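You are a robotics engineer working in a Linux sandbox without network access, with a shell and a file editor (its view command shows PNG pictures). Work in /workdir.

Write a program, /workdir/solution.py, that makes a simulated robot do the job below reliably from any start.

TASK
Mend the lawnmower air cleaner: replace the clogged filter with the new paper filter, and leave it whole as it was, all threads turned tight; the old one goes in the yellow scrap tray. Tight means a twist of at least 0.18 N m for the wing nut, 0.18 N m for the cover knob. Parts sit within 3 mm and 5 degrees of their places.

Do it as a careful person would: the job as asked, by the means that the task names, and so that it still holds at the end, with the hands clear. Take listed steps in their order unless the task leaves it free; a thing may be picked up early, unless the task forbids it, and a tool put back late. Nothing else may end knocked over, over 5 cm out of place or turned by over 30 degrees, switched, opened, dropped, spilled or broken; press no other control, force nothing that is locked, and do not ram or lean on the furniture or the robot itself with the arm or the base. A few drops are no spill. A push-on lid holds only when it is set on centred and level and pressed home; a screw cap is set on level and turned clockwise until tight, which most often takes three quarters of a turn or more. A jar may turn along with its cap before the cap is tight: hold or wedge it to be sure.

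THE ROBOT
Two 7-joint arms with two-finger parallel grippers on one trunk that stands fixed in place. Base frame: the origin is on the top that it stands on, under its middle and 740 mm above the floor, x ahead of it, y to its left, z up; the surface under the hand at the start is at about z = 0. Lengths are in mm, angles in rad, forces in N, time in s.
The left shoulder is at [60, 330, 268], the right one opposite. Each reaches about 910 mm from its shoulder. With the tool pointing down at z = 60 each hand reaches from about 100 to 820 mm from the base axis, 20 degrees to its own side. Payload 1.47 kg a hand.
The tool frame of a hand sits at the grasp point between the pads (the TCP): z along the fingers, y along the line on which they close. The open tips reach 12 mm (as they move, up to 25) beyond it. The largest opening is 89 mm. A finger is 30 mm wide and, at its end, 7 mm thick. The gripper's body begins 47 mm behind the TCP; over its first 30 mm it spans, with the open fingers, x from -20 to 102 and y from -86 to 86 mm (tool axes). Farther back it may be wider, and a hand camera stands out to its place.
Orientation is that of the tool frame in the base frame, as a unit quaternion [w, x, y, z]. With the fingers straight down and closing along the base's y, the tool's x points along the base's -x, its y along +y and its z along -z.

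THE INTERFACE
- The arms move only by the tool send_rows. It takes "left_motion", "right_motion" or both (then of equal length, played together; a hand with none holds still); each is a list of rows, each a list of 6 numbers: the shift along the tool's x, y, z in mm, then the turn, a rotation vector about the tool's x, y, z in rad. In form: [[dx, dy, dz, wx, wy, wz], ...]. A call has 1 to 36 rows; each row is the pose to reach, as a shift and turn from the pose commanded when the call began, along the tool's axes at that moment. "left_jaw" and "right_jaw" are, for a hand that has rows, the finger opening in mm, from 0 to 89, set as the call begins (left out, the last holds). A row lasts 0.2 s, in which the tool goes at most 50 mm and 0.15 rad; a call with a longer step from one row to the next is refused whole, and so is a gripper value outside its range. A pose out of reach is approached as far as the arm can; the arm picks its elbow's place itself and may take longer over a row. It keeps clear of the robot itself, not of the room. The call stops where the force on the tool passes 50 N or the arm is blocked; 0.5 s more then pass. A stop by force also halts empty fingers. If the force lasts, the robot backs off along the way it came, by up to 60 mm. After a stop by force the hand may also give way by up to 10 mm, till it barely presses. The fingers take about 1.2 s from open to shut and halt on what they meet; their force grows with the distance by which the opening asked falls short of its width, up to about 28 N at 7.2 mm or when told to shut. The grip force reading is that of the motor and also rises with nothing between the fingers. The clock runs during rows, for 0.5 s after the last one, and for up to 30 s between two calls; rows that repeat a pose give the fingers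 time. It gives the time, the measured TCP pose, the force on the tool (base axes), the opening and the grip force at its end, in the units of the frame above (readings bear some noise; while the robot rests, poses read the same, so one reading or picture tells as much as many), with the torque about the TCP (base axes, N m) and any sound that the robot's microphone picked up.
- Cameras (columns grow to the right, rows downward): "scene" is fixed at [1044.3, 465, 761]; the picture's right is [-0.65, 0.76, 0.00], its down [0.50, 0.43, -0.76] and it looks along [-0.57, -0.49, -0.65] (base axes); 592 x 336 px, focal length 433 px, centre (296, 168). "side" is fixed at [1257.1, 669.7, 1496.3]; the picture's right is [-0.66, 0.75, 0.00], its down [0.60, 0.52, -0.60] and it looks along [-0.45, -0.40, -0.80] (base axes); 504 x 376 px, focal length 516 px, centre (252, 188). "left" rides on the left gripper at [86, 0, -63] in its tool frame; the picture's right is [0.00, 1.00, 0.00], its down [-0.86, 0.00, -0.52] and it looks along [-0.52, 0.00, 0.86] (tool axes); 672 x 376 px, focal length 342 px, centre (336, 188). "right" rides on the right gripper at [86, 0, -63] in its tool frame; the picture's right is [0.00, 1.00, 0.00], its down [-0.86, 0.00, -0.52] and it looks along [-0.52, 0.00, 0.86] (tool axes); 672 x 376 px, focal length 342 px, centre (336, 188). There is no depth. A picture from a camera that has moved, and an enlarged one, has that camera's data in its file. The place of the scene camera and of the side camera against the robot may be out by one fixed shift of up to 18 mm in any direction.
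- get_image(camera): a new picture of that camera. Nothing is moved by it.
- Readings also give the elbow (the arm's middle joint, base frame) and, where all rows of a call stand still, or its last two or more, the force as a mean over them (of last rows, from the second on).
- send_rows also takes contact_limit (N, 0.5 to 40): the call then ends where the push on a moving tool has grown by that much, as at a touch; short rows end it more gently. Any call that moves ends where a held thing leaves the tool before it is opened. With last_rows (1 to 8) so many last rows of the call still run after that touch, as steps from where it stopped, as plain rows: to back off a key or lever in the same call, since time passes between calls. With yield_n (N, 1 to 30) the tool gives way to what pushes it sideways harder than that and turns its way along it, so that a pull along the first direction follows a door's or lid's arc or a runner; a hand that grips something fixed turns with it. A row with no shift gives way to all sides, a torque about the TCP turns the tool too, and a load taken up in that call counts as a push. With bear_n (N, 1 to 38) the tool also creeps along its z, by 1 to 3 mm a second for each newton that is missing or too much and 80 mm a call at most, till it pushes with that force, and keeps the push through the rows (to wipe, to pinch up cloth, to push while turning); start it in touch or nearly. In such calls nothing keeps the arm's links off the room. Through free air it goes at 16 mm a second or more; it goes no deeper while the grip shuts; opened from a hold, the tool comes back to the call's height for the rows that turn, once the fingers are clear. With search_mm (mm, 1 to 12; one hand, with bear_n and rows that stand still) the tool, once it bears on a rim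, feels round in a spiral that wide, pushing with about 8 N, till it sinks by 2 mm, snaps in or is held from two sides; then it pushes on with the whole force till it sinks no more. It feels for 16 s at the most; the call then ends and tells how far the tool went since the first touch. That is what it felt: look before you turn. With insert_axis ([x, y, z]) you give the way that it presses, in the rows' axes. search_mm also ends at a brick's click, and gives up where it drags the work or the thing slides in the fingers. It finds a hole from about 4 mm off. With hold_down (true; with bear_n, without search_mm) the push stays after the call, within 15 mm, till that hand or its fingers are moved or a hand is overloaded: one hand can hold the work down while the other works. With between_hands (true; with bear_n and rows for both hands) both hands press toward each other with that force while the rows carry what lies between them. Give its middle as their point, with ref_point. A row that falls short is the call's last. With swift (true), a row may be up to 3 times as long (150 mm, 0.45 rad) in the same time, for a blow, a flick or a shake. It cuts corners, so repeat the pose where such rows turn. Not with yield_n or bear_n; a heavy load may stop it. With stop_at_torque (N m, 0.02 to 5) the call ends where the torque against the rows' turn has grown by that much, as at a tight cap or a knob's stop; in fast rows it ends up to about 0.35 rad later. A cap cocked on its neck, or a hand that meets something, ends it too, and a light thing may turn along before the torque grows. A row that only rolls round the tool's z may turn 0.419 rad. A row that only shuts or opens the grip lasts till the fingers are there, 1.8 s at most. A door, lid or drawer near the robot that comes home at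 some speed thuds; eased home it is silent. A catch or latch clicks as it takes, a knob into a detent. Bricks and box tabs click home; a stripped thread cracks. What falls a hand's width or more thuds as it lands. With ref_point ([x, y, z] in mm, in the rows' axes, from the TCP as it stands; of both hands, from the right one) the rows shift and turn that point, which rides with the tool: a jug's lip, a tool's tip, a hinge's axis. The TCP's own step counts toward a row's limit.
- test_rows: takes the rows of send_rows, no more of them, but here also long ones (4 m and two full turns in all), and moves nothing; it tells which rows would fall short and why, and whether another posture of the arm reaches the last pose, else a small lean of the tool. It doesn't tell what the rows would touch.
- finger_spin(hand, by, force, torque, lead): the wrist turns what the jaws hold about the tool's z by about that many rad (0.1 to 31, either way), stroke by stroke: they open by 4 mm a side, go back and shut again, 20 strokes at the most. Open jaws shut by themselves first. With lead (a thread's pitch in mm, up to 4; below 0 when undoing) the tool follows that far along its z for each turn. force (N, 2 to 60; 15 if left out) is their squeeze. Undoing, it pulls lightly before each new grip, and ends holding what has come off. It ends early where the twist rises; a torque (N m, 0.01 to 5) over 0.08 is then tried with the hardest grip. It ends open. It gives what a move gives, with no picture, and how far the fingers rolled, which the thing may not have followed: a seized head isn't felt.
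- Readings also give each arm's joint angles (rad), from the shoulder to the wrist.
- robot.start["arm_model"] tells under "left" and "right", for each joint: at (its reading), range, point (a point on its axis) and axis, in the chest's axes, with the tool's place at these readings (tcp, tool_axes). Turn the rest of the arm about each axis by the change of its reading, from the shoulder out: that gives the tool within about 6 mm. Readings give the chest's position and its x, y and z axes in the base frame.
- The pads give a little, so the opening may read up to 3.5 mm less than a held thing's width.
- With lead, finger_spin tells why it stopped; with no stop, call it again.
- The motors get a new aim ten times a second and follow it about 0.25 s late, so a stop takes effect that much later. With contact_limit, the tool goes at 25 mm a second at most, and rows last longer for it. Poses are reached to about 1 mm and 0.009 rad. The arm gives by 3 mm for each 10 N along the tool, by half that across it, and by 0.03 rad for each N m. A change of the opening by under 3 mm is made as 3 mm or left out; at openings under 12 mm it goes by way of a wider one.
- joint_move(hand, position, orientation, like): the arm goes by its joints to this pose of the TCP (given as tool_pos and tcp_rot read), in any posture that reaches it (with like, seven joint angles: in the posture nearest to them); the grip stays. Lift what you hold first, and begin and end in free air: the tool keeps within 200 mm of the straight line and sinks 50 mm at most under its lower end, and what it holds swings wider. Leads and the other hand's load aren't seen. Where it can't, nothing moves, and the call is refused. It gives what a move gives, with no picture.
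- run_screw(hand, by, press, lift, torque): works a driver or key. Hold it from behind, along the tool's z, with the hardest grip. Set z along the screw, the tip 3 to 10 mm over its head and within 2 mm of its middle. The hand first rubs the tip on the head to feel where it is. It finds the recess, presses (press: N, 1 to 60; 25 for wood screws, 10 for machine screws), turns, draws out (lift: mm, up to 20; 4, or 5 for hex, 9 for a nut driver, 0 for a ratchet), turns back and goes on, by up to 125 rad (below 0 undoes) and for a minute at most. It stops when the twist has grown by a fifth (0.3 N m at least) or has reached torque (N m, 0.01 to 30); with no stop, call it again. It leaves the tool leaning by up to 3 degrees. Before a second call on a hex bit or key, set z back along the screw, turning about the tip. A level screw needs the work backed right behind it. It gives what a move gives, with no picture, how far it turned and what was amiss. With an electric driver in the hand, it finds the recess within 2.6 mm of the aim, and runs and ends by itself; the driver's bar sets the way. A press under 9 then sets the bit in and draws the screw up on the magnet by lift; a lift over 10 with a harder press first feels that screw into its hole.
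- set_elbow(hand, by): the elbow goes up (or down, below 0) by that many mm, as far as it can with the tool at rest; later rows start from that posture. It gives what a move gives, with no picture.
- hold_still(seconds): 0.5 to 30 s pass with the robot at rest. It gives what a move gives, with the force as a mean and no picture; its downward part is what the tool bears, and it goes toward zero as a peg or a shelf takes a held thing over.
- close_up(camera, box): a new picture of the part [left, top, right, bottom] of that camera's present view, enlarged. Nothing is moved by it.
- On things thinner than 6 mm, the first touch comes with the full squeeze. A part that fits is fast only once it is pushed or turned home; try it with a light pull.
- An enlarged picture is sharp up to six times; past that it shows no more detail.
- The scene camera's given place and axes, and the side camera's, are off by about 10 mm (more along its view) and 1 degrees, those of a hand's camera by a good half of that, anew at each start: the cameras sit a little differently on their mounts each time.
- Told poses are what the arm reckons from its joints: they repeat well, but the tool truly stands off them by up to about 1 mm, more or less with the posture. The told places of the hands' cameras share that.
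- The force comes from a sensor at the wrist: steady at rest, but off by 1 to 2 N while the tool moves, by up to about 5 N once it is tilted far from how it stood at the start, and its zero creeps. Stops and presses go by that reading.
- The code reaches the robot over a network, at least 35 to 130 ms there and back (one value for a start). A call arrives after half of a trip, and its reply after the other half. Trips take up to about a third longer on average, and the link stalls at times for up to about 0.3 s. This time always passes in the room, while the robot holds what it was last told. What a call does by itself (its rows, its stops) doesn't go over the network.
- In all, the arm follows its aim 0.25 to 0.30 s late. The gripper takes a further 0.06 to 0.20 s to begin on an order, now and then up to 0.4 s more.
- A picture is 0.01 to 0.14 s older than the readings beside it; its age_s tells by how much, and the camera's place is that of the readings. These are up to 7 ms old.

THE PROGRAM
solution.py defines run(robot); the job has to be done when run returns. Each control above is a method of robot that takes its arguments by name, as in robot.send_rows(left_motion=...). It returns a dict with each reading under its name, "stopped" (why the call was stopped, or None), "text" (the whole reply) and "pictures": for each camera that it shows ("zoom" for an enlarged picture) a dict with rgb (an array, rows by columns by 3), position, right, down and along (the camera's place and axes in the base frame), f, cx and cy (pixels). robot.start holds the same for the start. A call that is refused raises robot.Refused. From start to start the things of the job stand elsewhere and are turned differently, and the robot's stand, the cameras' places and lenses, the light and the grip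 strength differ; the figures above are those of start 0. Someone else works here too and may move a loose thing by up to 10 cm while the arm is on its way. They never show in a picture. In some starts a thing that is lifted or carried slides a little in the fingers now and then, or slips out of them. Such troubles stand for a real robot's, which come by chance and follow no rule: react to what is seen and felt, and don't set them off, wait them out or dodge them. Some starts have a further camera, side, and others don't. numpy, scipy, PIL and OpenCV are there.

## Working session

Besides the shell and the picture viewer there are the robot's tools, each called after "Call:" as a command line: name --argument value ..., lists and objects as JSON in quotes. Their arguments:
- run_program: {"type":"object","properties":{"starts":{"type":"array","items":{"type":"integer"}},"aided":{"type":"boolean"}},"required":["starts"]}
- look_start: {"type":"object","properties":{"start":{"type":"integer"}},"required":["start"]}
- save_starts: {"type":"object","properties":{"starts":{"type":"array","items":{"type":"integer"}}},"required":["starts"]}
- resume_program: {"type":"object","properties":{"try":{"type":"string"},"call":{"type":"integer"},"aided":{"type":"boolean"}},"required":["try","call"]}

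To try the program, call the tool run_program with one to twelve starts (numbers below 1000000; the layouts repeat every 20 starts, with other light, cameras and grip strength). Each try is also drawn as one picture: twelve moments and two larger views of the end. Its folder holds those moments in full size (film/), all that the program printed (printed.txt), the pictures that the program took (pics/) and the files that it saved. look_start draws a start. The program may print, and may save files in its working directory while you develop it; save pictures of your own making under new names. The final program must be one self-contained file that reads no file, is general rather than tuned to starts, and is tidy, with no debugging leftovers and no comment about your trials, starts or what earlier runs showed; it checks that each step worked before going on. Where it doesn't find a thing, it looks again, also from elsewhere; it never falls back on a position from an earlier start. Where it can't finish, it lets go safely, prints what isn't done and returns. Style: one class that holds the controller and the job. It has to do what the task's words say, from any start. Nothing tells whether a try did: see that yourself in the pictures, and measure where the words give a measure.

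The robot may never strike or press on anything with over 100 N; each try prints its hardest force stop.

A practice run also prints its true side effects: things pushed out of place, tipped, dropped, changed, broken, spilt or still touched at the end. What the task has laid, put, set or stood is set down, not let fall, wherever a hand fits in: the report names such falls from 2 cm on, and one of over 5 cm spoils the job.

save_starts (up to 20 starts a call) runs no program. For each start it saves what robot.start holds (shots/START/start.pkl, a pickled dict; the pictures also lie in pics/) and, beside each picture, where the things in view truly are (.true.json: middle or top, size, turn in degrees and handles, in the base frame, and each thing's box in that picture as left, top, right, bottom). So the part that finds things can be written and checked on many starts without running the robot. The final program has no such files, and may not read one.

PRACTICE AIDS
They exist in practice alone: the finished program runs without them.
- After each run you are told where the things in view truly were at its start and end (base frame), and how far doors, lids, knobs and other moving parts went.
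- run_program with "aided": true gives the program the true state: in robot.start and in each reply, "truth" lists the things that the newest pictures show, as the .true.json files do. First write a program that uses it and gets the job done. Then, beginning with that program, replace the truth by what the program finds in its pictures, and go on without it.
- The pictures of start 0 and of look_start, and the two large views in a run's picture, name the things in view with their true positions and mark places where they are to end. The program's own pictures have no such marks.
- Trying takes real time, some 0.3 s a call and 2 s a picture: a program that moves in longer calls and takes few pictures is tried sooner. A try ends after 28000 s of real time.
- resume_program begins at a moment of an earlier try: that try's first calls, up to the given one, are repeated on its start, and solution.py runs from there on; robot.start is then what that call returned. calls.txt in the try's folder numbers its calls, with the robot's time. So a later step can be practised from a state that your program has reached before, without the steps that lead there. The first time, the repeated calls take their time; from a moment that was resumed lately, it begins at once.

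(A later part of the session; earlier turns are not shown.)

```bash
cd /workdir && sed -n 420,800p job2.py
```

```text
        own = [p + np.vstack([block((-13, 13), (s * (gap - 2), s * (gap + 11)), [28 - 13 * (gap / 44.5) ** 3]),
                              block((-20, 20), (s * (gap - 2), s * (gap + 30)), [-35])]) @ R.T for s in (-1, 1)]
        for arm in HANDS:
            joints = [at(self.shoulder[arm], 0), self.shoulder[arm], np.array(self.state[arm + "_elbow"])]
            own += [np.vstack([lathe((45, -30), (r, 0), (45, 30))[::2] + q for q in np.linspace(a, b, 6)])
                    for r, a, b in zip((65, 85), joints, joints[1:])]
        return dict(hand=hand, rgb=rgb, position=np.array(picture["position"], float), f=picture["f"], own=own + MAST,
                    centre=np.array([picture["cx"], picture["cy"]]) - 0.5,
                    axes=np.array([picture[k] for k in ("right", "down", "along")], float),
                    maps={colour: np.clip(m, -1, 1).astype(np.float32) for colour, m in maps.items()})

    def look(self):
        return self.view(self.order("get_image", camera=self.hand)["pictures"][self.hand], self.hand)

    def project(self, view, points, mount=None):
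        """Pixels and depths of points."""
        mount = self.mount[view["hand"]] if mount is None else mount
        q = ((points - view["position"]) @ view["axes"].T - mount[:3]) @ cv2.Rodrigues(mount[3:])[0]
        return view["centre"] + view["f"] * q[..., :2] / np.maximum(q[..., 2:], 1), q[..., 2]

    def paint(self, canvas, pixels, value):
        if len(pixels) > 2:
            hull = cv2.convexHull(np.round(np.clip(pixels, -8000, 8000) * 16).astype(np.int32))
            cv2.fillConvexPoly(canvas, hull, value, shift=4)

    def masked(self, view, *but):
        """The view with the robot and all known things masked out, but for the things named."""
        hidden = list(view["own"])
        for name, pose in self.places.items():
            if name == "carburettor" and name not in but:
                body = [lathe((44, 60), (44, 78)), lathe((6, 78), (6, STUD_TOP)), block((-80, 80), (-24, 24), (12, 66))]
                hidden += [points @ turn(pose[2]).T + at(pose, 0) for points in body]
                hidden += [points for part in self.stack for points in self.solids(part, pose + (0, 0, 0, 0, PARTS[part]["seat"]))]
            elif name not in (*but, "tray", *self.unsure):
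                hidden += self.solids(name, pose)
        if self.held and view["hand"] == self.hand:
            (p, R), (foot, tilt), part = self.tool(self.hand), self.grip, PARTS[self.held]
            hull = lathe((part["radius"] + 3, -6), (part["radius"] + 3, part["height"]))
            hidden.append(p + (foot + hull @ (DOWN @ turn(0, tilt))) @ R.T)
        seen = np.ones(view["rgb"].shape[:2], np.uint8)
        for points in hidden:
            pixels, depth = self.project(view, points)
            self.paint(seen, pixels[depth > 20], 0)
        return dict(view, seen=seen, maps={colour: m * seen for colour, m in view["maps"].items()})

    def frame(self, name, pose):
        """The foot and the axes of a thing that rests at this pose."""
        R, points = turn(pose[2], pose[3]), CORNERS[name]
        return at(pose[:2] - R[:2, 2] * points[:, 2].max() / 2, pose[4] - (points @ R[2]).min()), R

    def solids(self, name, pose):
        foot, R = self.frame(name, pose)
        return [foot + points @ R.T for _, points in SHAPES[name][1]]

    def pieces(self, name, pose):
        """(colour, amount of it, points) for each piece of a thing and of what shows with it on the stud."""
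        group = {name: pose[4]}
        if name == "carburettor":
            shown = self.stack[self.stack.index("cover"):] if "cover" in self.stack else self.stack[:1]
            group.update({part: PARTS[part]["seat"] for part in shown}, stud=78)
        elif pose[4] > 60:
            group.update(stud=78)
        return [(SHAPES[part][0], value, points) for part, floor in group.items()
                for (value, _), points in zip(SHAPES[part][1], self.solids(part, [*pose[:4], floor]))]

    def likeness(self, view, colour, pieces):
        """How well a colour fills the pieces' outline and ends at it, from -1 to 1."""
        shown = []
        for own, value, points in sorted(pieces, key=lambda piece: -np.linalg.norm(piece[2].mean(axis=0) - view["position"])):
            pixels, depth = self.project(view, points)
            shown.append((value * (own == colour), pixels[depth > 20]))
        corners = np.concatenate([pixels for value, pixels in shown if value])
        if len(corners) < 3:
            return 0.0
        size = np.array(view["seen"].shape[::-1])
        low, high = np.maximum(corners.min(axis=0), -size / 2), np.minimum(corners.max(axis=0), 1.5 * size)
        if (np.minimum(high, size) <= np.maximum(low, 0)).any():
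            return 0.0
        zoom = 72 / (high - low).max()
        origin = (low + high) / 2 - 47.5 / zoom
        mask = np.zeros((192, 192), np.uint8)
        for value, pixels in shown:
            self.paint(mask, (pixels - origin) * 2 * zoom + 0.5, int(255 * value))
        mask = cv2.resize(mask, (96, 96), interpolation=cv2.INTER_AREA) / np.float32(255)
        blur = cv2.GaussianBlur(mask, (0, 0), 3.5)
        patch = cv2.warpAffine(view["maps"][colour], zoom * np.column_stack([np.eye(2), -origin]), (96, 96))
        inner, outer = mask * (1.04 - blur), (1 - mask) * blur
        return float((inner * patch).sum() / (inner.sum() + 1) - (outer * patch).sum() / (outer.sum() + 1)) / 2

    def round(self, name, pose):
        return name in PARTS and name != "nut" and abs(np.sin(pose[3])) < 0.1

    def match(self, views, name, seeds, tries):
        """The (likeness, pose) pairs reached from the most promising seeds, best first."""
        colours = [SHAPES[name][0]] + ["red"] * (name == "carburettor" and bool(self.stack))

        def cost(pose):
            pieces = self.pieces(name, pose)
            return -sum(self.likeness(view, colour, pieces) for view in views for colour in colours) / len(colours)

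        results = []
        for seed in sorted(seeds, key=cost)[:tries]:
            n = 2 if self.round(name, seed) else 3
            steps = np.diag([SIZES[name] / 14, SIZES[name] / 14, 0.15, 0, 0])[:n]
            best = minimize(lambda x: cost(seed + x @ steps), np.zeros(n), method="Nelder-Mead",
                            options=dict(initial_simplex=np.eye(n + 1, n, -1), xatol=0.03, fatol=1, maxfev=120))
            results.append((-best.fun, seed + best.x @ steps))
        return sorted(results, key=lambda result: -result[0])

    def edges(self, view, name, pose, reach):
        """Points of the visible outlines, their normals in the picture, the best edge near each and its strength."""
        seen = cv2.erode(view["seen"], np.ones((7, 7)), borderValue=0)
        marks = []
        for _, _, points in sorted(self.pieces(name, pose), key=lambda piece: np.linalg.norm(piece[2].mean(axis=0) - view["position"])):
            pixels = np.clip(self.project(view, points)[0], -2000, 2000)
            ring = cv2.convexHull(pixels.astype(np.float32), returnPoints=False)[:, 0]
            ring = np.append(ring, ring[0])
            sides = np.diff(pixels[ring], axis=0)
            run = np.append(0, np.cumsum(np.linalg.norm(sides, axis=1) + 1e-6))
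            t = np.arange(0.5, run[-1], np.clip(run[-1] / 60, 2, 8))
            spots = np.column_stack([np.interp(t, run, c) for c in points[ring].T])
            normals = (sides / np.diff(run)[:, None])[np.searchsorted(run, t) - 1] @ [[0, 1], [-1, 0]]
            on = self.project(view, spots)[0]
            u, v = np.clip(np.round(on), 0, np.array(seen.shape[::-1]) - 1).astype(int).T
            marks.append(np.hstack([spots, normals, on])[seen[v, u] > 0])
            self.paint(seen, pixels, 0)
        spots, normals, on = np.split(np.concatenate(marks), [3, 5], axis=1)
        if not len(spots):
            return spots, normals, on, np.zeros(0)
        offsets = np.arange(-reach - 1, reach + 1.1, 0.25)
        lines = cv2.remap(view["rgb"], (on[:, None] + offsets[:, None] * normals[:, None]).astype(np.float32), None, cv2.INTER_CUBIC)
        step = np.linalg.norm(lines[:, 6:] - lines[:, :-6], axis=2)
        contrast = step / (step + 0.12 * np.linalg.norm(lines.mean(axis=1), axis=1)[:, None] + 4)
        crest = (step[:, 1:-1] >= step[:, 2:]) & (step[:, 1:-1] >= step[:, :-2])
        strength = crest * contrast[:, 1:-1] ** 2 * np.exp(-(offsets[4:-4] / reach) ** 2)
        return spots, normals, on + offsets[4:-4][strength.argmax(axis=1), None] * normals, strength.max(axis=1)

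    def refine(self, views, name, pose, slack=10.0, calibrate=False):
        """Fit outlines to the pictures' edges, and the camera's mount too if asked: (how well, pose)."""
        hand = views[0]["hand"]
        scale = np.array([slack, slack, 1e-3 if self.round(name, pose) else 0.5, 5, 5, 12, 0.008, 0.008, 0.008])[:9 if calibrate else 3]
        for reach in (9, 9, 7, 5, 4, 3, 2, 2) if calibrate else (5, 3, 2):
            marks = []
            for view in views:
                own = pose
                if reach > 5:
                    own = self.match([view], name, [pose + [*shift, 0, 0] for shift in block((-8, 0, 8), (-8, 0, 8), [0])], 1)[0][1]
                spots, *rest = self.edges(view, name, own, reach)
                marks.append((view, (spots - at(own, 0)) @ turn(own[2] - pose[2]), *rest))

            def misses(x):
                R, shift, mount = turn(x[2]), at(pose[:2] + x[:2], 0), x[3:] if calibrate else None
                return np.concatenate([((self.project(view, spots @ R.T + shift, mount)[0] - pixels) * normals).sum(axis=1)
                                       for view, spots, normals, pixels, _ in marks])

            weights = np.concatenate([mark[-1] for mark in marks])
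            x = np.append(np.zeros(3), self.mount[hand])[:len(scale)]
            for spread in (reach, reach / 2, reach / 3):
                miss = misses(x)
                slopes = np.column_stack([(misses(x + 0.01 * step) - miss) * 100 for step in np.diag(scale)])
                pull = slopes.T * weights / (1 + (miss / spread) ** 2) ** 2
                x = x - scale * np.linalg.solve(pull @ slopes + 3 * np.eye(len(x)), pull @ miss + 3 * x / scale)
            quality = (weights / (1 + misses(x) ** 2)).sum() / (len(weights) + 10)
            pose = pose + [*x[:3], 0, 0]
            if calibrate:
                self.mount[hand] = x[3:]
        return quality, pose

    def pinpoint(self, views, name, pose):
        starts = [pose + [x, y, a, 0, 0] for x, y in ((0, 0), (2.5, 0), (-2.5, 0), (0, 2.5), (0, -2.5))
                  for a in ((-0.3, 0, 0.3) if name == "nut" else [0])]
        return max((self.refine(views, name, start) for start in starts), key=lambda result: result[0])

    def from_above(self, view, image, z, grid):
        """What an image of the view shows at the points of a grid at height z."""
        pixels, depth = self.project(view, np.concatenate([grid, 0 * grid[..., :1] + z], axis=-1))
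        pixels[depth < 20] = -9
        return cv2.remap(image, pixels.astype(np.float32), None, cv2.INTER_LINEAR)

    def blobs(self, views, name):
        """Places on the bench that show a patch of the thing's colour and size."""
        cell = max(2.5, SIZES[name] / 16)
        grid = np.stack(np.meshgrid(np.arange(-150, 1000, cell), np.arange(-800, 800, cell), indexing="ij"), axis=-1)
        z = 10 if name == "carburettor" else 0.65 * CORNERS[name][:, 2].max()
        found = sum(np.maximum(0, self.from_above(view, view["maps"][SHAPES[name][0]], z, grid)) for view in views)
        spread = SIZES[name] / 4 / cell
        patches = cv2.GaussianBlur(found, (0, 0), spread) - cv2.GaussianBlur(found, (0, 0), 2.5 * spread)
        peaks = (patches == cv2.dilate(patches, np.ones((9, 9)))) & (patches > 0.01)
        if name != "leaflet":
            peaks &= self.wall_gap(grid) > -10
        return grid[peaks][np.argsort(-patches[peaks])]

    def seeds(self, name, spot):
        """Poses to try for a thing near a spot."""
        floor = 0.0
        for below, half, height in (("carburettor", (95, 70), 9.6), ("tray", (70, 50), 4)):
            if name in PARTS and below in self.places:
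                pose = self.places[below]
                floor += height * (abs((spot - pose[:2]) @ turn(pose[2])[:2, :2]) < half).all()
        seeds = []
        for tip in [0] + PARTS[name]["tips"] if name in self.unsure else [self.places[name][3] if name in self.places else 0]:
            pose = np.array([*spot, 0, tip, floor])
            headings = [0] if self.round(name, pose) else np.arange(12 if 0 < tip < PI or name == "leaflet" else 6) * PI / 6
            shifts = [(0, 0), (1, 0), (-1, 0), (0, 1), (0, -1)] * np.array(SIZES[name] / 5)
            seeds.append([pose + [*shift, heading, 0, 0] for shift in shifts for heading in headings])
        if name == "leaflet":
            return [[pose for pose in seeds[0] if turn(pose[2])[:2, 1] @ (pose[:2] - (200, 0)) > 0]]
        return seeds

    def detect(self, views, name, avoid=()):
        """The pose of a thing in these views, or None: first where it was last seen, then anywhere."""
        views = [self.masked(view, name) for view in views]
        spots = [spot for spot in self.blobs(views, name) if all(np.linalg.norm(spot - wrong) > 25 for wrong in avoid)]
        rounds = [[seeds for spot in spots[:8 // len(views) + 1] for seeds in self.seeds(name, spot)]]
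        if name in self.places and name not in self.unsure:
            shifts = block((-0.1, 0, 0.1), (-0.1, 0, 0.1), [0]) * SIZES[name]
            headings = np.arange(6) * PI / 6 if name == "nut" and not self.places[name][3] else [0]
            rounds.insert(0, [[self.places[name] + [x, y, a, 0, 0] for x, y, _ in shifts for a in headings]])
        for groups in rounds:
            matches = sorted((found for seeds in groups for found in self.match(views, name, seeds, 2)), key=lambda found: -found[0])
            results = [(likeness / len(views), *self.pinpoint(views, name, pose)) for likeness, pose in matches[:8 if name in self.unsure else 4]]
            self.note(name, results)
            results = [(likeness + 2 * edges, pose) for likeness, edges, pose in results if self.convincing(name, likeness, edges)]
            if results:
                return max(results, key=lambda result: result[0])[1]
        return None

    def note(self, *what):
        pass

    def convincing(self, name, likeness, edges):
        least = {"nut": (0.1, 0.22), "tray": (0.2, 0.08)}.get(name, (0.2, 0.17))
        return likeness > least[0] and edges > least[1]

    def on_stud(self, name):
        """Look whether a part is on the stud: its pose there, or None."""
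        views = [self.view_carburettor(roll) for roll in ((-0.8, 0.8) if name == "nut" else [0.0])]
        views = [self.masked(view, name, "carburettor") for view in views]
        seat = np.array([*self.places["carburettor"][:2], 0, 0, PARTS[name]["seat"]])
        if name == "nut":
            found = [self.refine(views, name, seat + (0, 0, heading, 0, height), 1)
                     for heading in np.arange(12) * PI / 12 for height in (0, 7)]
        else:
            poses = [seat + (0, 0, 0, 0, height) for height in range(0, 45, 4)]
            found = [(self.likeness(views[0], SHAPES[name][0], self.pieces(name, pose)), pose) for pose in poses]
        score, pose = max(found, key=lambda result: result[0])
        self.note(name, [(-1, score, pose)])
        return pose if score > {"knob": 0.12, "nut": 0.21}.get(name, 0.28) else None

    def vantages(self, near, hands):
        """(hand, position, orientation) for looking over the bench, beginning above a place."""
        found = []
        for hand in hands:
            out = near[:2] - self.shoulder[hand][:2]
            spots = [self.shoulder[hand][:2] + out * np.clip(1, 300 / np.linalg.norm(out), 560 / np.linalg.norm(out))]
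            spots += [self.shoulder[hand][:2] + r * turn(a)[:2, 0] for r in (330, 560) for a in (-0.9, 0, 0.9)]
            for k, spot in enumerate(sorted(spots, key=lambda spot: np.linalg.norm(spot - near[:2]))):
                for roll in (1.6, -1.6) if k else (1.6, 0, -1.6):
                    p = at(spot, 320)
                    R = self.axes(hand, p, roll)
                    if self.strain(hand, p[None], R[None], 89)[0] < 3 and self.wall_gap(p) > 130 and abs(p[1]) < 650:
                        found.append((hand, p, R))
        return found

    def find(self, name, near, avoid=()):
        """Look for a thing from one place after another."""
        for hand, p, R in self.vantages(near, [self.hand] + [OTHER[self.hand]] * (not self.held)):
            self.use(hand)
            self.mind_wrist()
            if self.reaches(p, R, 0):
                self.hop(p, R, None if self.held else 89)
                if self.locate(name, avoid) is not None:
                    return self.places[name]
        raise RuntimeError(f"the {name} is nowhere to be seen")

    def locate(self, name, avoid=()):
        """Look for a thing from where the hand is, and note its pose."""
        pose = self.detect([self.look()], name, avoid)
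        if pose is not None:
            self.places[name] = pose
        return pose

    def look_around(self, name):
        """Views of a loose part from three sides, as close as there is room."""
        target = at(self.places[name], self.places[name][4] + PARTS[name]["height"] / 2)
        self.use(min(HANDS, key=lambda hand: abs(self.radius(hand, target) - 420) + 200 * (hand != self.hand)))
        heading, slope, z = block(np.arange(24) * PI / 12, (0.3, 0.6, 0.95), (120, 160, 210, 270)).T
        R = np.array([turn(h) @ DOWN for h in heading])
        cameras = target + (slope[:, None] * R[..., 0] + UP) * (z + 63 - target[2])[:, None]
        P = cameras - R @ (86, 0, -63)
        cost = self.strain(self.hand, P, R, 89) + z / 100 + 2 * abs(slope - 0.6) + 5 * (z < target[2] + 100)
        for part in (0.25, 0.45, 0.7):
            sight = self.gaps(target + part * (cameras - target), R, np.array([[0, 0, 0, 0.0]]), self.columns(name))[1]
            cost += np.clip(15 - sight[:, 0], 0, 30) / 6
        views = []
        for _ in range(3):
            _, p, S = self.first_in_reach([(cost[i], P[i], R[i]) for i in np.argsort(cost)], 0)
            self.hop(p, S, 89)
            views.append(self.look())
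            cost += 1.5 * (1 + R[..., 0] @ S[:, 0]) ** 2
        return views

    def examine(self, name):
        """Find a part that may have fallen, on the stud or anywhere else, and tell how it lies."""
        near, avoid, pose = self.aim[self.hand][0], [], self.places.get(name)
        if pose is None:
            self.stack = [part for part in self.stack if part != name]
            pose = self.locate(name)
            self.places.pop(name, None)
            if pose is None or np.linalg.norm((pose - self.places["carburettor"])[:2]) < 130:
                self.use(self.main)
                if self.on_stud(name) is not None:
                    self.stack.append(name)
                    return self.unsure.discard(name)
        for _ in range(6):
            rough = self.places[name] = self.find(name, near, avoid) if pose is None else pose
            pose = self.detect(self.look_around(name), name, avoid)
            del self.places[name]
            if pose is None:
                avoid.append(rough[:2])
            elif np.linalg.norm((pose - rough)[:2]) < 40:
                self.places[name] = pose
                return self.unsure.discard(name)
        raise RuntimeError(f"the {name} could not be made out")

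    def look_at_stud(self, z, roll, aside):
        """Take a picture from height z beside the stud, on whichever side has more room."""
        hand, p = self.hand, at(self.places["carburettor"], z)
        R = self.axes(hand, p, roll)
        P = p - 12 * R[:, 0] + np.outer((aside, -aside), R[:, 1])
        self.hop(P[np.argmin(self.strain(hand, P, np.array([R, R]), 89) + abs(self.radius(hand, P) - 420) / 100)], R)
        return self.look()

    def view_carburettor(self, roll=0.0):
        """Look at the carburettor from close by, past whatever is held, and note where its stud is."""
        hand = self.hand
        height, aside = (self.grip[0][2], PARTS[self.held]["radius"] + 35) if self.held else (35, 0)
        for trial in range(5):
            self.use(hand)
            view = self.look_at_stud(STUD_TOP + 25 + height, 1.0 - np.sign(roll) if trial % 2 else roll, aside)
            last, pose = self.places["carburettor"], self.detect([view], "carburettor")
            if pose is None:
                if trial % 2:
                    self.find("carburettor", last)
                continue
            moved = np.linalg.norm((pose - last)[:2])
            self.places["carburettor"] = pose if moved > 1.2 else np.append(0.7 * last[:2] + 0.3 * pose[:2], pose[2:])
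            if moved < 15:
                return view
        raise RuntimeError("the carburettor could not be located")

    def survey(self):
        """Find the things, choose the hand that works on the stud, and calibrate the hands' cameras."""
        views = [self.view(self.robot.start["pictures"][hand], hand) for hand in HANDS]
        for x, y, roll in ((270, 250, 1.9), (420, 200, 0.8), (250, 200, -0.8)):
            for self.hand, side in zip(HANDS, (1, -1)):
                p = np.array([x, side * y, 430.0])
                self.travel([p], self.axes(self.hand, p, -side * roll), 89)
            views += [self.view(self.order("get_image", camera=hand)["pictures"][hand], hand) for hand in HANDS]
            if self.place_all(views):
                break
        for name in ("carburettor", "tray", "new filter"):
            if name not in self.places:
                raise RuntimeError(f"the {name} is nowhere to be seen")

        def awkwardness(hand):
            stud, part, tray = (self.tilt_for(hand, p) for p in (at(self.places["carburettor"], 290), at(self.places["new filter"], 100),
                                                                 self.tray_spot(hand) + 160 * UP))
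            crowded = self.radius(OTHER[hand], self.places["carburettor"]) < 265
            return (1000 * (stud != 0) + 700 * crowded + 300 * (part != 0) + (300 if tray is None else 200 * tray)
                    + 0.3 * abs(self.radius(hand, self.places["carburettor"]) - 420))

        self.main = min(HANDS, key=awkwardness)
        self.hand = other = OTHER[self.main]
        self.use(self.main)
        close = self.calibrate()
        self.refine([self.masked(view, "carburettor") for view in views if view["hand"] == other],
                    "carburettor", self.places["carburettor"], 0.001, calibrate=True)
        self.place_all(views, ("leaflet", "tray", "new filter"))
        self.wood = sum(self.from_above(view, self.masked(view)["maps"]["wood"], 0, BENCH) for view in views + close)
```

```bash
cd /workdir && sed -n 800,1180p job2.py
```

```text
    def place_all(self, views, names=("leaflet", "carburettor", "tray", "new filter")):
        """Place things roughly from several wide views; returns whether all were seen."""
        for name in names:
            masked = [self.masked(view, name) for view in views]
            seeds = [seed for spot in self.blobs(masked, name)[:6] for seed in self.seeds(name, spot)[0]]
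            matches = self.match(masked, name, seeds, 5)
            self.note(name, [(m[0], 0, m[1]) for m in matches[:1]])
            if matches and matches[0][0] > (0.25 if name in PARTS else 0.4):
                self.places[name] = matches[0][1]
                if name == "leaflet":
                    self.place_wall([self.masked(view) for view in views])
        return all(name in self.places for name in names)

    def place_wall(self, views):
        """The wall is behind the leaflet, on the straight line at which the bench ends."""
        pose, lines = self.places["leaflet"], []
        along, behind = np.meshgrid(np.arange(-800, 800, 10.0), np.arange(110, 210, 2.0))
        clear = [cv2.erode(view["seen"], np.ones((19, 19))) for view in views]
        for R in map(turn, pose[2] + np.arange(-0.26, 0.26, 0.01)):
            grid, darkening = pose[:2] + np.stack([along, behind], axis=-1) @ R[:2, :2].T, 0
            for view, seen in zip(views, clear):
                light = np.log(self.from_above(view, view["rgb"], 0, grid)[..., 1] + 4)
                valid = cv2.erode(self.from_above(view, seen, 0, grid), np.ones((9, 3)))[2:-2]
                darkening = darkening + (np.clip(light[:-4] - light[4:] - 0.15, 0, 0.5) * valid).sum(axis=1)
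            lines.append((darkening.max(), R[:2, 1], pose[:2] @ R[:2, 1] + behind[2 + darkening.argmax(), 0]))
        self.wall = max(lines, key=lambda line: line[0])[1:]
        self.note("wall", self.wall)

    def calibrate(self):
        """View the carburettor from four sides and solve for its stud and the camera's mount together."""
        for _ in range(3):
            views = [self.look_at_stud(*place) for place in ((240, 1.8, 0), (235, 0.6, 45), (295, -0.6, 70), (235, -1.8, 30))]
            masked = [self.masked(view, "carburettor") for view in views]
            _, pose = self.refine(masked, "carburettor", self.places["carburettor"], calibrate=True)
            checks = [self.refine([view], "carburettor", pose) for view in masked]
            self.note("calibration", [(0, *check) for check in checks])
            if all(edges > 0.15 and np.linalg.norm((own - pose)[:2]) < 1.5 for edges, own in checks):
                self.places["carburettor"] = pose
                return views
            self.mount[self.hand] = np.zeros(6)
            self.place_all(views[-1:], ["carburettor"])
        raise RuntimeError("the camera could not be calibrated")

    # ---- Handling

    def pinch_height(self, name, tilt):
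        """Where along its axis a part is pinched by a tool tilted so far against that axis."""
        part = PARTS[name]
        if name == "cover":
            return 14 if abs(tilt) > 2.1 else part["low"] + PINCH * np.cos(tilt) + 15 * abs(np.sin(tilt))
        return part["height"] / 2 if "pitch" in part else part["low"] + PINCH

    def grasps(self, hand, name, pose, wanted):
        """(cost, position, orientation, tilt against the part's axis, opening, foot) of ways to grip it, best first.

        A low part is taken with the corner of the fingertips that is nearest to the bench.
        """
        found, tip = [], pose[3]
        opening = 89 if name == "cover" and tip == PI else PARTS[name]["opening"]
        spins = np.arange(24) * PI / 12 if name != "nut" else np.arange(4) * PI / 2 if tip else [PI / 2, -PI / 2]
        tilts = {wanted, *(-wrap(side * tip - lean) if tip else lean for side in (-1, 1) for lean in (-0.55, -0.3, 0, 0.3, 0.6, 0.95))}
        for end in [pose, pose + (0, 0, PI, 0, 0)] if tip and "filter" in name else [pose]:
            foot, frame = self.frame(name, end)
            for tilt in (tilt for tilt in tilts if not tip or abs(tilt) < tip + 0.01):
                pinch = foot + frame[:, 2] * self.pinch_height(name, tilt)
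                for R in (frame @ turn(spin) @ DOWN @ turn(0, tilt) for spin in spins):
                    x, y, z = R[2].round(6)
                    depth = min(PINCH, (pinch[2] - pose[4] - 2.3 - 3 * abs(x) - abs(y) * (opening / 2 + 7)) / (abs(x) + abs(z) + 1e-6))
                    if z < -0.55 and depth > 0.5 + 10 * abs(y):
                        found.append((pinch - R @ (np.sign(x or tilt) * (depth - PINCH), 0, 2 * PINCH - depth), R, tilt, foot))
        P, R, tilts, feet = map(np.array, zip(*found))
        cost = self.strain(hand, P, R, opening, name) + 4 * (tilts != wanted) + 3 * abs(R[:, 2, 1])
        cost += 5 * np.maximum(0, np.maximum(tilts - 1.05, -0.62 - tilts))
        if name in self.released:
            cost -= 0.3 * (np.einsum("nij,ij->n", R, self.released[name]) > 2.98)
        return [(cost[i], P[i], R[i], tilts[i], opening, feet[i]) for i in np.argsort(cost)]

    def first_in_reach(self, options, back):
        """The first of these (cost, position, orientation, ...) that the arm can get to from `back` mm short of it."""
        self.mind_wrist()
        for option in options[:30]:
            if option[0] < 60 and self.reaches(option[1], option[2], back):
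                return option
            self.missed.append(option[1:3])
        raise RuntimeError("no way of reaching in was found")

    def shut(self, name, foot, tilt=0.0):
        width, part = self.jaws(0), PARTS[name]
        if not (abs(width - part["width"]) < 3 or tilt and 10 < width < 2 * part["radius"] + 4):
            self.unsure.add(name)
            raise RuntimeError(f"the grip missed the {name}")
        p, R = self.tool(self.hand)
        self.held, self.grip, self.width = name, (R.T @ (foot - p) * (1, 0, 1), tilt), width

    def pick(self, name, wanted=0.0):
        """Pick up a part that is not screwed on, looking once more just before the hand goes in."""
        hand, on_stud = self.hand, name in self.stack
        for _ in range(6):
            pose = self.on_stud(name) if on_stud else self.places[name]
            if pose is None:
                return self.unsure.add(name)
            _, p, R, tilt, opening, foot = self.first_in_reach(self.grasps(hand, name, pose, wanted), 45)
            self.hop(p - 45 * R[:, 2], R, opening)
            self.released[name] = R
            now = pose if on_stud else self.locate(name)
            if now is None:
                self.missed.append((p, R))
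                return self.unsure.add(name)
            period = PI if name == "nut" and not 0 < now[3] < PI or "filter" in name else 2 * PI
            turned = 0 if self.round(name, now) else abs(wrap((now - pose)[2] * 2 * PI / period)) * period / (2 * PI)
            if np.linalg.norm((now - pose)[[0, 1, 4]]) < 4.5 and turned < 0.12:
                break
        else:
            self.missed.append((p, R))
            self.unsure.add(name)
            raise RuntimeError(f"the {name} did not stay in one place")
        p, foot = p + at(now - pose, 0), foot + at(now - pose, 0)
        self.travel([p - 45 * R[:, 2]])
        self.missed.append((p, R))
        if self.slide(p, 6, 3) and np.linalg.norm(self.aim[hand][0] - p) > 2:
            if not on_stud:
                self.unsure.add(name)
            raise RuntimeError(f"the fingers touched something on the way to the {name}")
        self.shut(name, foot, tilt)
        self.lift(on_stud)

    def lift(self, off_stud):
        """Draw the gripped part up: gently until it is known to be free, and straight until it is off the stud."""
        name, p = self.held, self.aim[self.hand][0]
        if self.slide(p + 10 * UP, 8):
            raise RuntimeError(f"the {name} is stuck")
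        self.stack = [part for part in self.stack if part != name]
        self.places.pop(name, None)
        self.missed = []
        if off_stud:
            self.travel([at(p, max(p[2] + 10, STUD_TOP + 16 + np.linalg.norm(self.grip[0])))], step=13)

    def set_down(self, spots):
        """Set the held part down on the best of these (cost, place) pairs, as near upright as the grip allows."""
        name, part, (foot, tilt) = self.held, PARTS[self.held], self.grip
        hull = foot + lathe((part["radius"], 0), (part["radius"], part["height"])) @ (DOWN @ turn(0, tilt))
        fingertips = block((-15, 15), [0], [26 - 13 * (self.width / 89) ** 3])
        found = []
        for lean in {np.clip(tilt, -0.62, 1.3), -0.55, -0.4, 0, 0.6, 0.8, 0.95, 1.05, 1.2} if abs(tilt) > 0.61 else [tilt]:
            for R in (turn(heading) @ DOWN @ turn(0, lean) for heading in np.arange(24) * PI / 12):
                reach = at(R @ hull.mean(axis=0), (np.vstack([hull, fingertips]) @ R[2]).min())
                found += [(spot - reach, R, extra + 8 * abs(tilt - lean), spot) for extra, spot in spots]
        P, R, extra, places = map(np.array, zip(*found))
        opening = min(89, max(part["opening"], self.width + 14))
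        cost = self.strain(self.hand, P, R, opening, name) + extra
        options = [(cost[i], P[i], R[i], places[i]) for i in np.argsort(cost)]
        _, p, R, spot = self.first_in_reach(options, 20) if tilt else options[0]
        self.hop(p + 20 * UP, R)
        if not self.slide(p - 14 * UP, 3, 1.5) or self.aim[self.hand][0][2] > p[2] + 12:
            self.wood[np.linalg.norm(BENCH - spot[:2], axis=2) < 30] = -1
            raise RuntimeError(f"the {name} found no footing")
        self.jaws(opening)
        self.held, self.released[name] = None, R
        self.places[name] = np.array([*spot[:2], np.arctan2(R[1, 1], R[0, 1]), 0, spot[2]])
        self.travel([self.aim[self.hand][0] + 3 * UP - 75 * R[:, 2]], step=25)
        if abs(tilt) > 0.61 or self.locate(name) is None:
            self.unsure.add(name)

    def unscrew(self, name):
        """Turn a threaded part off stroke by stroke, trying after each whether it lifts."""
        part, hand = PARTS[name], self.hand
        pose = self.on_stud(name)
        if pose is None:
            return self.unsure.add(name)
        stud, start, end = self.places["carburettor"], 2.3, -2.3
        if name == "nut":
            start, end = wrap(2 * (self.azimuth(hand, stud) - pose[2] - PI / 2 - 0.8)) / 2 + 0.8, -PI / 2
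        reach = part["low"] + 2 * PINCH
        z = part["seat"] + reach
        self.travel([at(stud, STUD_TOP + 40)], self.axes(hand, at(stud, z), start), part["opening"])
        unloaded = self.state[hand + "_wrist_force"][2]
        if self.slide(at(stud, z), 6):
            raise RuntimeError(f"the fingers touched something on the way to the {name}")
        for stroke in range(30):
            self.shut(name, at(stud, z - reach))
            z += part["pitch"] * (start - end) / (2 * PI)
            poses = self.twist(z, end, 0.38 if stroke else 0.2)
            stop = self.play(poses + [(poses[-1][0] + 2 * UP, poses[-1][1])] * 3)
            if stop:
                raise RuntimeError(stop)
            if self.state[hand + "_mean force"][2] - unloaded > -1.8 and not self.slide(at(stud, z + 9), 5):
                return self.lift(True)
            start, self.held = -end, None
            self.play([(at(stud, z), self.aim[hand][1])] * 3 + self.twist(z, start), part["opening"])
        raise RuntimeError(f"the {name} does not come off its thread")

    def put_on_stud(self, roll):
        """Lower the held part over the stud, feeling for the hole if it stops early."""
        name, part, hand = self.held, PARTS[self.held], self.hand
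        self.view_carburettor(roll)
        if abs(self.state[hand + "_gripper_width"] - part["width"]) > 3:
            raise RuntimeError(f"the {name} has shifted in the fingers")
        R = self.axes(hand, at(self.places["carburettor"], 0), roll)
        seated = at(self.places["carburettor"], part["seat"] + part["rest"]) - R @ self.grip[0]
        above = at(seated, STUD_TOP + 9 + self.grip[0][2])
        self.travel([at(above, self.aim[hand][0][2]), above], R)
        for _ in range(3):
            self.slide(seated - 7 * UP, 4)
            if self.aim[hand][0][2] < seated[2] + 2.5:
                break
            self.play([self.aim[hand]] * 2, bear_n=6, search_mm=5)
            self.aim[hand] = self.tool(hand)
            if self.aim[hand][0][2] < seated[2] + 6.5:
                break
        self.note("rests", self.aim[hand][0] - seated)
        if not -4 < self.aim[hand][0][2] - seated[2] < 6.5:
            raise RuntimeError(f"the {name} did not go down onto its seat")
        self.stack.append(name)

    def screw(self):
        """Start the held part on its thread, run it down stroke by stroke and tighten it."""
        part, hand = PARTS[self.held], self.hand
        winged = self.held == "nut"
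        end, home = PI / 2 if winged else 2.2, part["seat"] + part["low"] + 2 * PINCH
        unloaded = self.state[hand + "_ft_torque"][2]
        self.play(self.twist(self.aim[hand][0][2], end, 0.3), bear_n=4)
        if not self.slide(self.aim[hand][0] + 9 * UP, 5, 2):
            raise RuntimeError(f"the {self.stack.pop()} did not catch its thread")
        z = home + 5.5 * part["pitch"]
        for _ in range(30):
            roll = self.roll(hand, *self.aim[hand])
            start = roll - PI * np.floor((roll + 2.4) / PI) if winged else -end
            self.play([self.aim[hand]] * 3 + self.twist(z, start), part["opening"])
            if abs(self.jaws(0) - part["width"]) > 3:
                raise RuntimeError(f"the grip missed the {self.held}")
            z = max(z - part["pitch"] * (end - start) / (2 * PI), home)
            if not self.play(self.twist(z, end, 0.3), stop_at_torque=0.13):
                continue
            if z > home + 1.5 * part["pitch"]:
                raise RuntimeError(f"the {self.held} binds before it is down")
            while self.roll(hand, *self.aim[hand]) < 2.6:
                if self.play(self.twist(z, self.roll(hand, *self.aim[hand]) + 0.05)):
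                    break
                if self.state[hand + "_ft_torque"][2] - unloaded > TIGHT:
                    return self.note("tight", self.state[hand + "_ft_torque"][2])
        raise RuntimeError(f"the {self.held} does not get tight")

    def recover(self):
        """After a mishap: set down what is still held, or else let go and back away."""
        name, hand = self.held, self.hand
        if name and name not in self.stack:
            self.unsure.add(name)
            self.width = self.jaws(0)
            if self.width > 10:
                if np.linalg.norm(self.aim[hand][0][:2] - self.places["carburettor"][:2]) < 30:
                    self.lift(True)
                return self.set_down(self.free_spots(name, {hand, self.main}))
            self.places.pop(name, None)
            self.order("hold_still", seconds=4)
        self.held = None
        self.jaws(max(46, min(89, self.state[hand + "_gripper_width"] + 16)))
        p, R = self.aim[hand]
        if p[2] < 215:
            self.play([(p - back * R[:, 2], R) for back in range(10, 70, 10)], contact_limit=10)

    # ---- The job

    def fetch(self, name, hand, tilt=0.0):
        """Get a part upright into this hand with this tilt, by way of the bench and the other hand if need be."""
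        for _ in range(10):
            for part in sorted(self.unsure):
                self.examine(part)
            if name in self.stack:
                self.use(self.main)
            else:
                self.use(min(HANDS, key=lambda h: self.grasps(h, name, self.places[name], tilt)[0][0] + 6 * (h != hand) + (h != self.hand)))
            if name in self.stack and "pitch" in PARTS[name]:
                self.unscrew(name)
            else:
                self.pick(name, tilt if self.hand == hand else 0.0)
            if self.held:
                if self.hand == hand and self.grip[1] == tilt:
                    return
                self.set_down(self.free_spots(name, {hand, self.hand}))
        raise RuntimeError(f"the {name} could not be taken properly")

    def remove(self, name):
        if name in self.unsure:
            self.examine(name)
        if name in self.stack:
            self.fetch(name, self.main)
            self.set_down(self.free_spots(name, [self.main]))

    def tray_spot(self, hand):
        """The tray's middle, or a little beside it if that is too near the hand's own shoulder."""
        tray = self.places["tray"]
        shifts = block(np.arange(-32, 33, 4), (-8, -4, 0, 4, 8), [4]) @ turn(tray[2]).T
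        spots = at(tray, 0) + shifts
        return spots[np.argmin(np.linalg.norm(shifts, axis=1) + 5 * np.maximum(0, 208 - self.radius(hand, spots)))]

    def scrap(self, name):
        tilts = {hand: self.tilt_for(hand, self.tray_spot(hand) + 160 * UP) for hand in (self.main, OTHER[self.main])}
        hand = next((hand for hand in tilts if tilts[hand] is not None), None)
        if hand is None:
            raise RuntimeError("the tray is out of reach")
        self.fetch(name, hand, tilts[hand])
        p = self.tray_spot(hand) + 140 * UP
        self.hop(p, self.axes(hand, p, 0.0, turn(self.azimuth(hand, p), -tilts[hand]) @ -UP))
        if self.locate("tray") is None:
            self.find("tray", p)
        self.set_down([(0, self.tray_spot(hand))])
        if name in self.unsure:
            self.examine(name)
        tray, pose = self.places["tray"], self.places[name]
        if (abs((pose - tray)[:2] @ turn(tray[2])[:2, :2]) > (50, 30)).any():
            raise RuntimeError(f"the {name} is not in the tray")

    def fit(self, name):
        part = PARTS[name]
        self.remove(name)
        self.fetch(name, self.main)
        self.put_on_stud(-2.2 if "pitch" in part else 0.0)
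        if "pitch" in part:
            self.screw()
        self.jaws(part["opening"])
        self.held = None
        self.travel([at(self.aim[self.hand][0], STUD_TOP + 60)])
        if "pitch" not in part:
            pose = self.on_stud(name)
            if pose is None or pose[4] > part["seat"] + 4:
                raise RuntimeError(f"the {name} is not seen on its seat")

    def finish(self):
        if self.held:
            self.recover()
        p = self.aim[self.hand][0]
        self.travel([at(p, max(p[2], 290))], jaw=89)

    def let_go(self):
        """Lower what is held until it bears on something, and leave it there."""
        p = self.aim[self.hand][0]
        self.slide(at(p, 20), 3)
        self.jaws(PARTS[self.held]["opening"])
        self.held = None
        self.slide(at(p, max(p[2], STUD_TOP + 60)), 10)

    def attempt(self, step, *arguments):
        for trial in range(6):
            try:
                if trial:
                    self.recover()
                return step(*arguments)
            except (RuntimeError, self.robot.Refused) as error:
                trouble = str(error)
                print(f"Trouble: {trouble}.")
        raise RuntimeError(trouble)

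    def run(self):
        steps = [("find the things", self.survey)]
        steps += [(f"take off the {name}", self.remove, name) for name in ("knob", "cover", "nut")]
        steps += [("put the old filter in the tray", self.scrap, "old filter")]
        steps += [(f"fit the {name}", self.fit, name) for name in ("new filter", "nut", "cover", "knob")]
        try:
            while steps:
                self.attempt(*steps[0][1:])
                steps.pop(0)
            print("The new filter is fitted, both threads are tight and the old filter is in the tray.")
        except RuntimeError:
            print("Not done: " + ", ".join(step[0] for step in steps) + ".")
        try:
            self.attempt(self.finish)
        except RuntimeError:
            print("The hand could not be put away.")
            if self.held:
                with contextlib.suppress(RuntimeError, self.robot.Refused):
                    self.let_go()


def run(robot):
    Job(robot).run()
```

```bash
cd /workdir && cat har.py && cat dbg2.py && cat crop.py && cat ds.py && cat o_sur.py && cat ed.py && cat tr.sh
```

```text
PLAN=[('knob',2),('cover',2),('nut',3),('new filter',1)]
class Harness(Watched):
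    def examine(s,name):
        Watched.examine(s,name); t=s.robot.truth[name]; p=s.places.get(name)
        if p is None: print(f" [stud {t['centre']}]",end=''); return
        d=np.linalg.norm(p[:2]-t['centre'][:2]); ok=abs(np.degrees(p[3])-t['tilt'])<15 and d<4
        print(f" {t['tilt']}"+('' if ok else f"(!est {np.degrees(p[3]):.0f} d{d:.0f} call {s.robot.n})")+('' if s.hand==s.main else 'o'),end='')
    def toss(s,name,rng):
        flip=rng.random()<(0.6 if name=='knob' else 0.3)
        s.fetch(name,s.main,0.6 if flip else 0.0); hand=s.hand; lean=-rng.uniform(1.5,1.7) if flip else rng.uniform(1.1,1.5); found=[]
        for c,spot in s.free_spots(name,[hand]):
            for h in np.arange(12)*PI/6:
                found.append((spot+(0,0,rng.uniform(220,240)),turn(h)@DOWN@turn(0,lean)))
        P,R=map(np.array,zip(*found)); cost=s.strain(hand,P,R,89)+rng.uniform(0,1,len(P))+np.maximum(0,260-np.linalg.norm((P-247*R[...,2])[:,:2]-s.places['carburettor'][:2],axis=1))/20
        _,p,R=s.first_in_reach([(cost[i],P[i],R[i]) for i in np.argsort(cost)],0); s.missed=[]
        s.hop(p,R); s.held=None; s.jaws(80); s.order('hold_still',seconds=3)
        s.go_home(); q=at(p,240); s.hop(q,s.axes(hand,q,0.0))
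        s.unsure.add(name)
    def erect(s,name):
        s.fetch(name,s.main); s.look(); t=s.robot.truth[name]; p,R=s.tool(s.hand)
        print(' => tilt',t['tilt'],np.round(R.T@(t['centre']-p))[:2],'call',s.robot.n)
    def run(s):
        rng=np.random.default_rng(int(abs(s.state['right_tool_pos'][0]*10)))
        s.attempt(s.survey)
        for name,n in PLAN:
            s.attempt(s.remove,name)
            for k in range(n):
                print(name,end=':')
                if s.held: s.attempt(s.park,name)
                s.attempt(s.toss,name,rng); s.attempt(s.erect,name)
            if s.held: s.attempt(s.park,name)
    def park(s,name):
        if s.held: s.set_down(s.free_spots(name,[s.main]))
Watched_=Watched
def run(robot):
    spy=Spy(robot); job=Harness(spy); spy.job=job; t0=time.process_time()
    try: job.run()
    except Exception as e:
        print('CRASH',spy.n,repr(e)[:200],[(x.name,x.lineno) for x in traceback.extract_tb(e.__traceback__)][-4:])
    print('main',job.main,'calls',spy.n,'sim',spy.t,'cpu',round(time.process_time()-t0))
    pickle.dump(spy.pics,open('pics.pkl','wb'))
QUIET=True


import pickle, traceback, time
NAMES={'knob':'cover knob','cover':'air filter cover','nut':'wing nut','old filter':'clogged filter','new filter':'paper filter','carburettor':'mower carburettor','tray':'yellow scrap tray','leaflet':'leaflet'}
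SKIP=('play','order','run','<module>','_run_module_as_main','_run_code','attempt','f','wrapped')
QUIET=False
class Spy:
    def __init__(s,robot):
        s.r=robot; s.start=robot.start; s.Refused=robot.Refused; s.truth={}; s.n=0; s.f=open('trace.txt','w'); s.job=None; s.pics=[]; s.last={}; s.t=0
        s.take(robot.start)
        for k,p in robot.start['pictures'].items(): s.keep('start '+k,p,robot.start)
    def keep(s,tag,p,state):
        q=dict(p); q['rgb']=cv2.imencode('.png',p['rgb'])[1]; j=s.job
        s.pics.append(dict(tag=tag,n=s.n,pic=q,truth=dict(s.truth),now=list(s.now),held=j and j.held,hand=j and j.hand,state={k:v for k,v in state.items() if k not in ('pictures','truth','text')},
             job=j and {k:pickle.loads(pickle.dumps(getattr(j,k))) for k in ('mount','main','hand','stack','places','unsure','held','grip','aim','wall')}))
    def take(s,r):
        s.now={}
        for t in r.get('truth') or []:
            for k,v in NAMES.items():
                if t['name']==v and ('centre' in t or k not in s.now):
                    s.now[k]=s.truth[k]=t
    def __getattr__(s,name):
        def f(**k):
            j=s.job; h=j.hand
            fr=[x.name for x in traceback.extract_stack()[:-1] if x.name not in SKIP][-4:]
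            try: r=getattr(s.r,name)(**k)
            except s.Refused as e:
                print('REFUSED',name,'/'.join(fr),e,file=s.f,flush=True); raise
            s.n+=1; s.t=r.get('time',s.t); s.take(r)
            if name in ('get_image','close_up'):
                for c,p in r['pictures'].items(): s.keep('/'.join(fr),p,{**j.state,**r})
            if h+'_tool_pos' in r:
                p=np.array(r[h+'_tool_pos']); w,x,y,z=r[h+'_tcp_rot']; R=Rotation.from_quat([x,y,z,w]).as_matrix()
                inh=''
                if j.held in s.now:
                    t=s.now[j.held]; inh=f" in-hand {np.round(R.T@(np.array(t['centre'])-p),0)} tilt {t['tilt']} yaw {t['yaw']}"
                    q=R.T@(np.array(t['centre'])-p); old=s.last.get('inhand')
                    if old and old[0]==j.held and name=='send_rows' and j.held not in j.stack and abs(q-old[1]).max()>2.2 and not QUIET: print('   SLID',j.held,np.round(old[1]),np.round(q),'w',r[h+'_gripper_width'],'call',s.n,r['time'],'/'.join(fr))
                    s.last['inhand']=(j.held,q)
                elif not j.held: s.last['inhand']=None
                print(s.n,r.get('time'),name,h[0],'/'.join(fr),p,'lean',round(float(np.arccos(np.clip(-R[2,2],-1,1))),2),'q',np.round(r[h+'_joint angles'][4:],1),'elb',np.round(r[h+'_elbow']),'F',r[h+'_wrist_force'],'Tz',r[h+'_ft_torque'][2],'w',r[h+'_gripper_width'],j.held,inh,(r['stopped'] or '')[:150],[l for l in r['text'].split('\n') if not l.startswith(('time','left_','right_','chest','left j','right j','stopped','hardest','stops so'))] or '',file=s.f,flush=True)
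            else: print(s.n,name,'/'.join(fr),r.get('text','')[:200],file=s.f,flush=True)
            for k_,t in s.now.items():
                c=np.array(t.get('centre',t.get('top')))
                if k_ in s.last and k_!=j.held and np.linalg.norm((c-s.last[k_])[:2])>4 and k_!=getattr(s,'was',None): QUIET or print('   MOVED',k_,s.last[k_],'->',c,t.get('tilt'),'call',s.n,'/'.join(fr)); print('   MOVED',k_,s.last[k_],c,file=s.f)
                s.last[k_]=c
            s.was=j.held
            return r
        return f
class Watched(Job):
    def note(s,what,x):
        if isinstance(x,list):
            t=s.robot.truth.get({'calibration':'carburettor','nut on stud':'nut'}.get(what,what))
            c=np.array(t.get('centre',t.get('top')))[:2] if t else np.zeros(2)
            x=' | '.join(f"{a:.2f} {b:.2f} d{np.round(p[:2]-c,1)} h{np.degrees(p[2]):.0f}/{t and t['yaw']} tip{p[3]:.1f} z{p[4]:.0f}" for a,b,p in x)
        print('   NOTE',what,x,file=s.robot.f,flush=True)
    def attempt(s,step,*a):
        print('STEP',step.__name__,a,file=s.robot.f,flush=True)
        def wrapped(*b):
            try: return step(*b)
            except (RuntimeError,s.robot.Refused) as e:
                print('  at call',s.robot.n,'/'.join(x.name for x in traceback.extract_tb(e.__traceback__) if x.name not in SKIP),end=' '); print('TROUBLE',e,file=s.robot.f,flush=True); raise
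        return Job.attempt(s,wrapped,*a)
    def recover(s):
        try: return Job.recover(s)
        except (RuntimeError,s.robot.Refused) as e:
            print('  at call',s.robot.n,'/'.join(x.name for x in traceback.extract_tb(e.__traceback__) if x.name not in SKIP),end=' '); print('TROUBLE',e,file=s.robot.f,flush=True); raise
def run(robot):
    spy=Spy(robot); job=Watched(spy); spy.job=job; t0=time.process_time()
    try: job.run()
    except Exception as e:
        print('CRASH',spy.n,repr(e)[:200],[(x.name,x.lineno) for x in traceback.extract_tb(e.__traceback__)])
    print('main',job.main,'calls',spy.n,'sim',spy.t,'cpu',round(time.process_time()-t0))
    pickle.dump(spy.pics,open('pics.pkl','wb'))
from o_wall import *
def crops(run,name,ns,half=60,size=224):
    d=ds.load(run); j=mk(int(run.split('start')[1])); out=[]
    for e in d:
        if (ns(e) if callable(ns) else e['n'] in ns) and e['job'] and name in e['truth']:
            restore(j,e); v=viewof(j,e); t=e['truth'][name]; px,dep=j.project(v,np.array([t['centre']]))
            h=int(half*v['f']/dep[0]/2); im=cv2.getRectSubPix(e['pic']['rgb'],(2*h,2*h),tuple(map(float,px[0])))
            im=cv2.resize(im,(size,size),interpolation=cv2.INTER_CUBIC); cv2.putText(im,f"{run[9:]}/{e['n']} t{t['tilt']}",(3,14),0,0.45,(0,255,255),1,cv2.LINE_AA); out.append(im)
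    return out
def grid(ims,cols=6,out='v.png',gamma=1.0):
    ims=ims+[0*ims[0]]*(-len(ims)%cols); m=np.vstack([np.hstack(ims[i:i+cols]) for i in range(0,len(ims),cols)])
    cv2.imwrite(out,(255*(m/255.)**gamma).astype('u1')[...,::-1])
import pickle,glob,numpy as np,cv2,sys
def load(run):
    d=pickle.load(open(sorted(glob.glob(f'runs/{run}/pics.pkl'))[-1],'rb'))
    for e in d: e['pic']['rgb']=cv2.imdecode(e['pic']['rgb'],1)
    return d
def sheet(ims,cols=4,w=448,out='v.png',tags=None):
    h=int(w*376/672); rows=(len(ims)+cols-1)//cols
    m=np.zeros((rows*h,cols*w,3),'u1')
    for i,im in enumerate(ims):
        t=cv2.resize(np.ascontiguousarray(im),(w,h),interpolation=cv2.INTER_AREA)
        if tags: cv2.putText(t,tags[i],(3,14),0,0.45,(0,255,255),1,cv2.LINE_AA)
        m[(i//cols)*h:(i//cols+1)*h,(i%cols)*w:(i%cols+1)*w]=t
    cv2.imwrite(out,m[...,::-1])
if __name__=='__main__':
    d=load(sys.argv[1]); pats=sys.argv[4:]
    d=[e for e in d if not pats or any(p in e['tag'] for p in pats)]
    sheet([e['pic']['rgb'] for e in d],int(sys.argv[2]),int(sys.argv[3]),tags=[f"{e['n']} {e['tag'][-24:]}" for e in d])
import sys,time,pickle,numpy as np,cv2,ds
import job2 as J
from job2 import *
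NAMES={'knob':'cover knob','cover':'air filter cover','nut':'wing nut','old filter':'clogged filter','new filter':'paper filter','carburettor':'mower carburettor','tray':'yellow scrap tray','leaflet':'leaflet'}
class Fake:
    Refused=KeyError
    def __init__(s,start): s.start=start
def mk(n):
    st=pickle.load(open(f'shots/{n%20}/start.pkl','rb')); return Job(Fake(st))
def viewof(j,e,hand=None):
    hand=hand or e['hand']; j.state.update(e['state']); return j.view(e['pic'],hand)
if __name__=='__main__':
  ims=[]
  for run in sys.argv[1:]:
    d=ds.load(run); j=mk(int(run.split('start')[1])); t0=time.time()
    views=[]
    for e in d:
        if e['tag'] in('start left','start right'): views.append(viewof(j,e,e['tag'][6:]))
        elif e['tag']=='picture' and e['n']<5: views.append(viewof(j,e))
    tr=d[8]['truth']
    def note(name,res):
        t=tr.get({'carburettor':'carb'}.get(name,name))
        if t and res: print('  ',name,round(res[0][0],2),np.round(res[0][2][:2]-np.array(t.get('centre',t.get('top')))[:2]),round(np.degrees(res[0][2][2])),t['yaw'])
    j.note=note
    print(run,len(views),j.place_all(views),round(time.time()-t0,1))
    j.wood=sum(j.from_above(j.masked(v),'wood',0,BENCH) for v in views)
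    im=np.clip(128+j.wood*60,0,255).astype('u1'); im=cv2.resize(cv2.cvtColor(im,cv2.COLOR_GRAY2BGR),None,fx=4,fy=4,interpolation=0)
    px=lambda p:(int((p[1]+805)*.4),int((p[0]+155)*.4))
    for c in j.columns(): cv2.circle(im,px(c),int(c[2]*.4),(255,0,0),1)
    for c,sp in j.free_spots('cover',['right']): cv2.circle(im,px(sp),15,(0,200,0),2)
    ims.append(im[::-1,::-1].copy())
  cv2.imwrite('v.png',np.vstack([np.hstack(ims[i:i+2]) for i in range(0,len(ims),2)])[...,::-1])
import re
class Ed:
    def __init__(s,f='job2.py'): s.f=f; s.t=open(f).read()
    def rep(s,a,b):
        assert s.t.count(a)==1,(s.t.count(a),a); s.t=s.t.replace(a,b)
    def meth(s,name,body):
        m=re.search(r'    def '+name+r'\(.*?(?=\n\n    def |\n\n    # ----|\n\n\ndef )',s.t,re.S); assert m,name
        s.t=s.t[:m.start()]+body.strip('\n')+s.t[m.end():]
    def save(s): open(s.f,'w').write(s.t)
#!/bin/bash
# tr.sh RUN from to [width]
awk -v a=$2 -v b=$3 '{if($1 ~ /^[0-9]+$/) n=$1} n>=a&&n<=b' runs/$1/trace.txt | sed -e "s/elb \[[^]]*\]//" -e "s/send_rows //" -e 's/hop\/travel/hop/' -e 's/stopped in row/row/' -e 's/  */ /g' | cut -c1-${4:-260}
```

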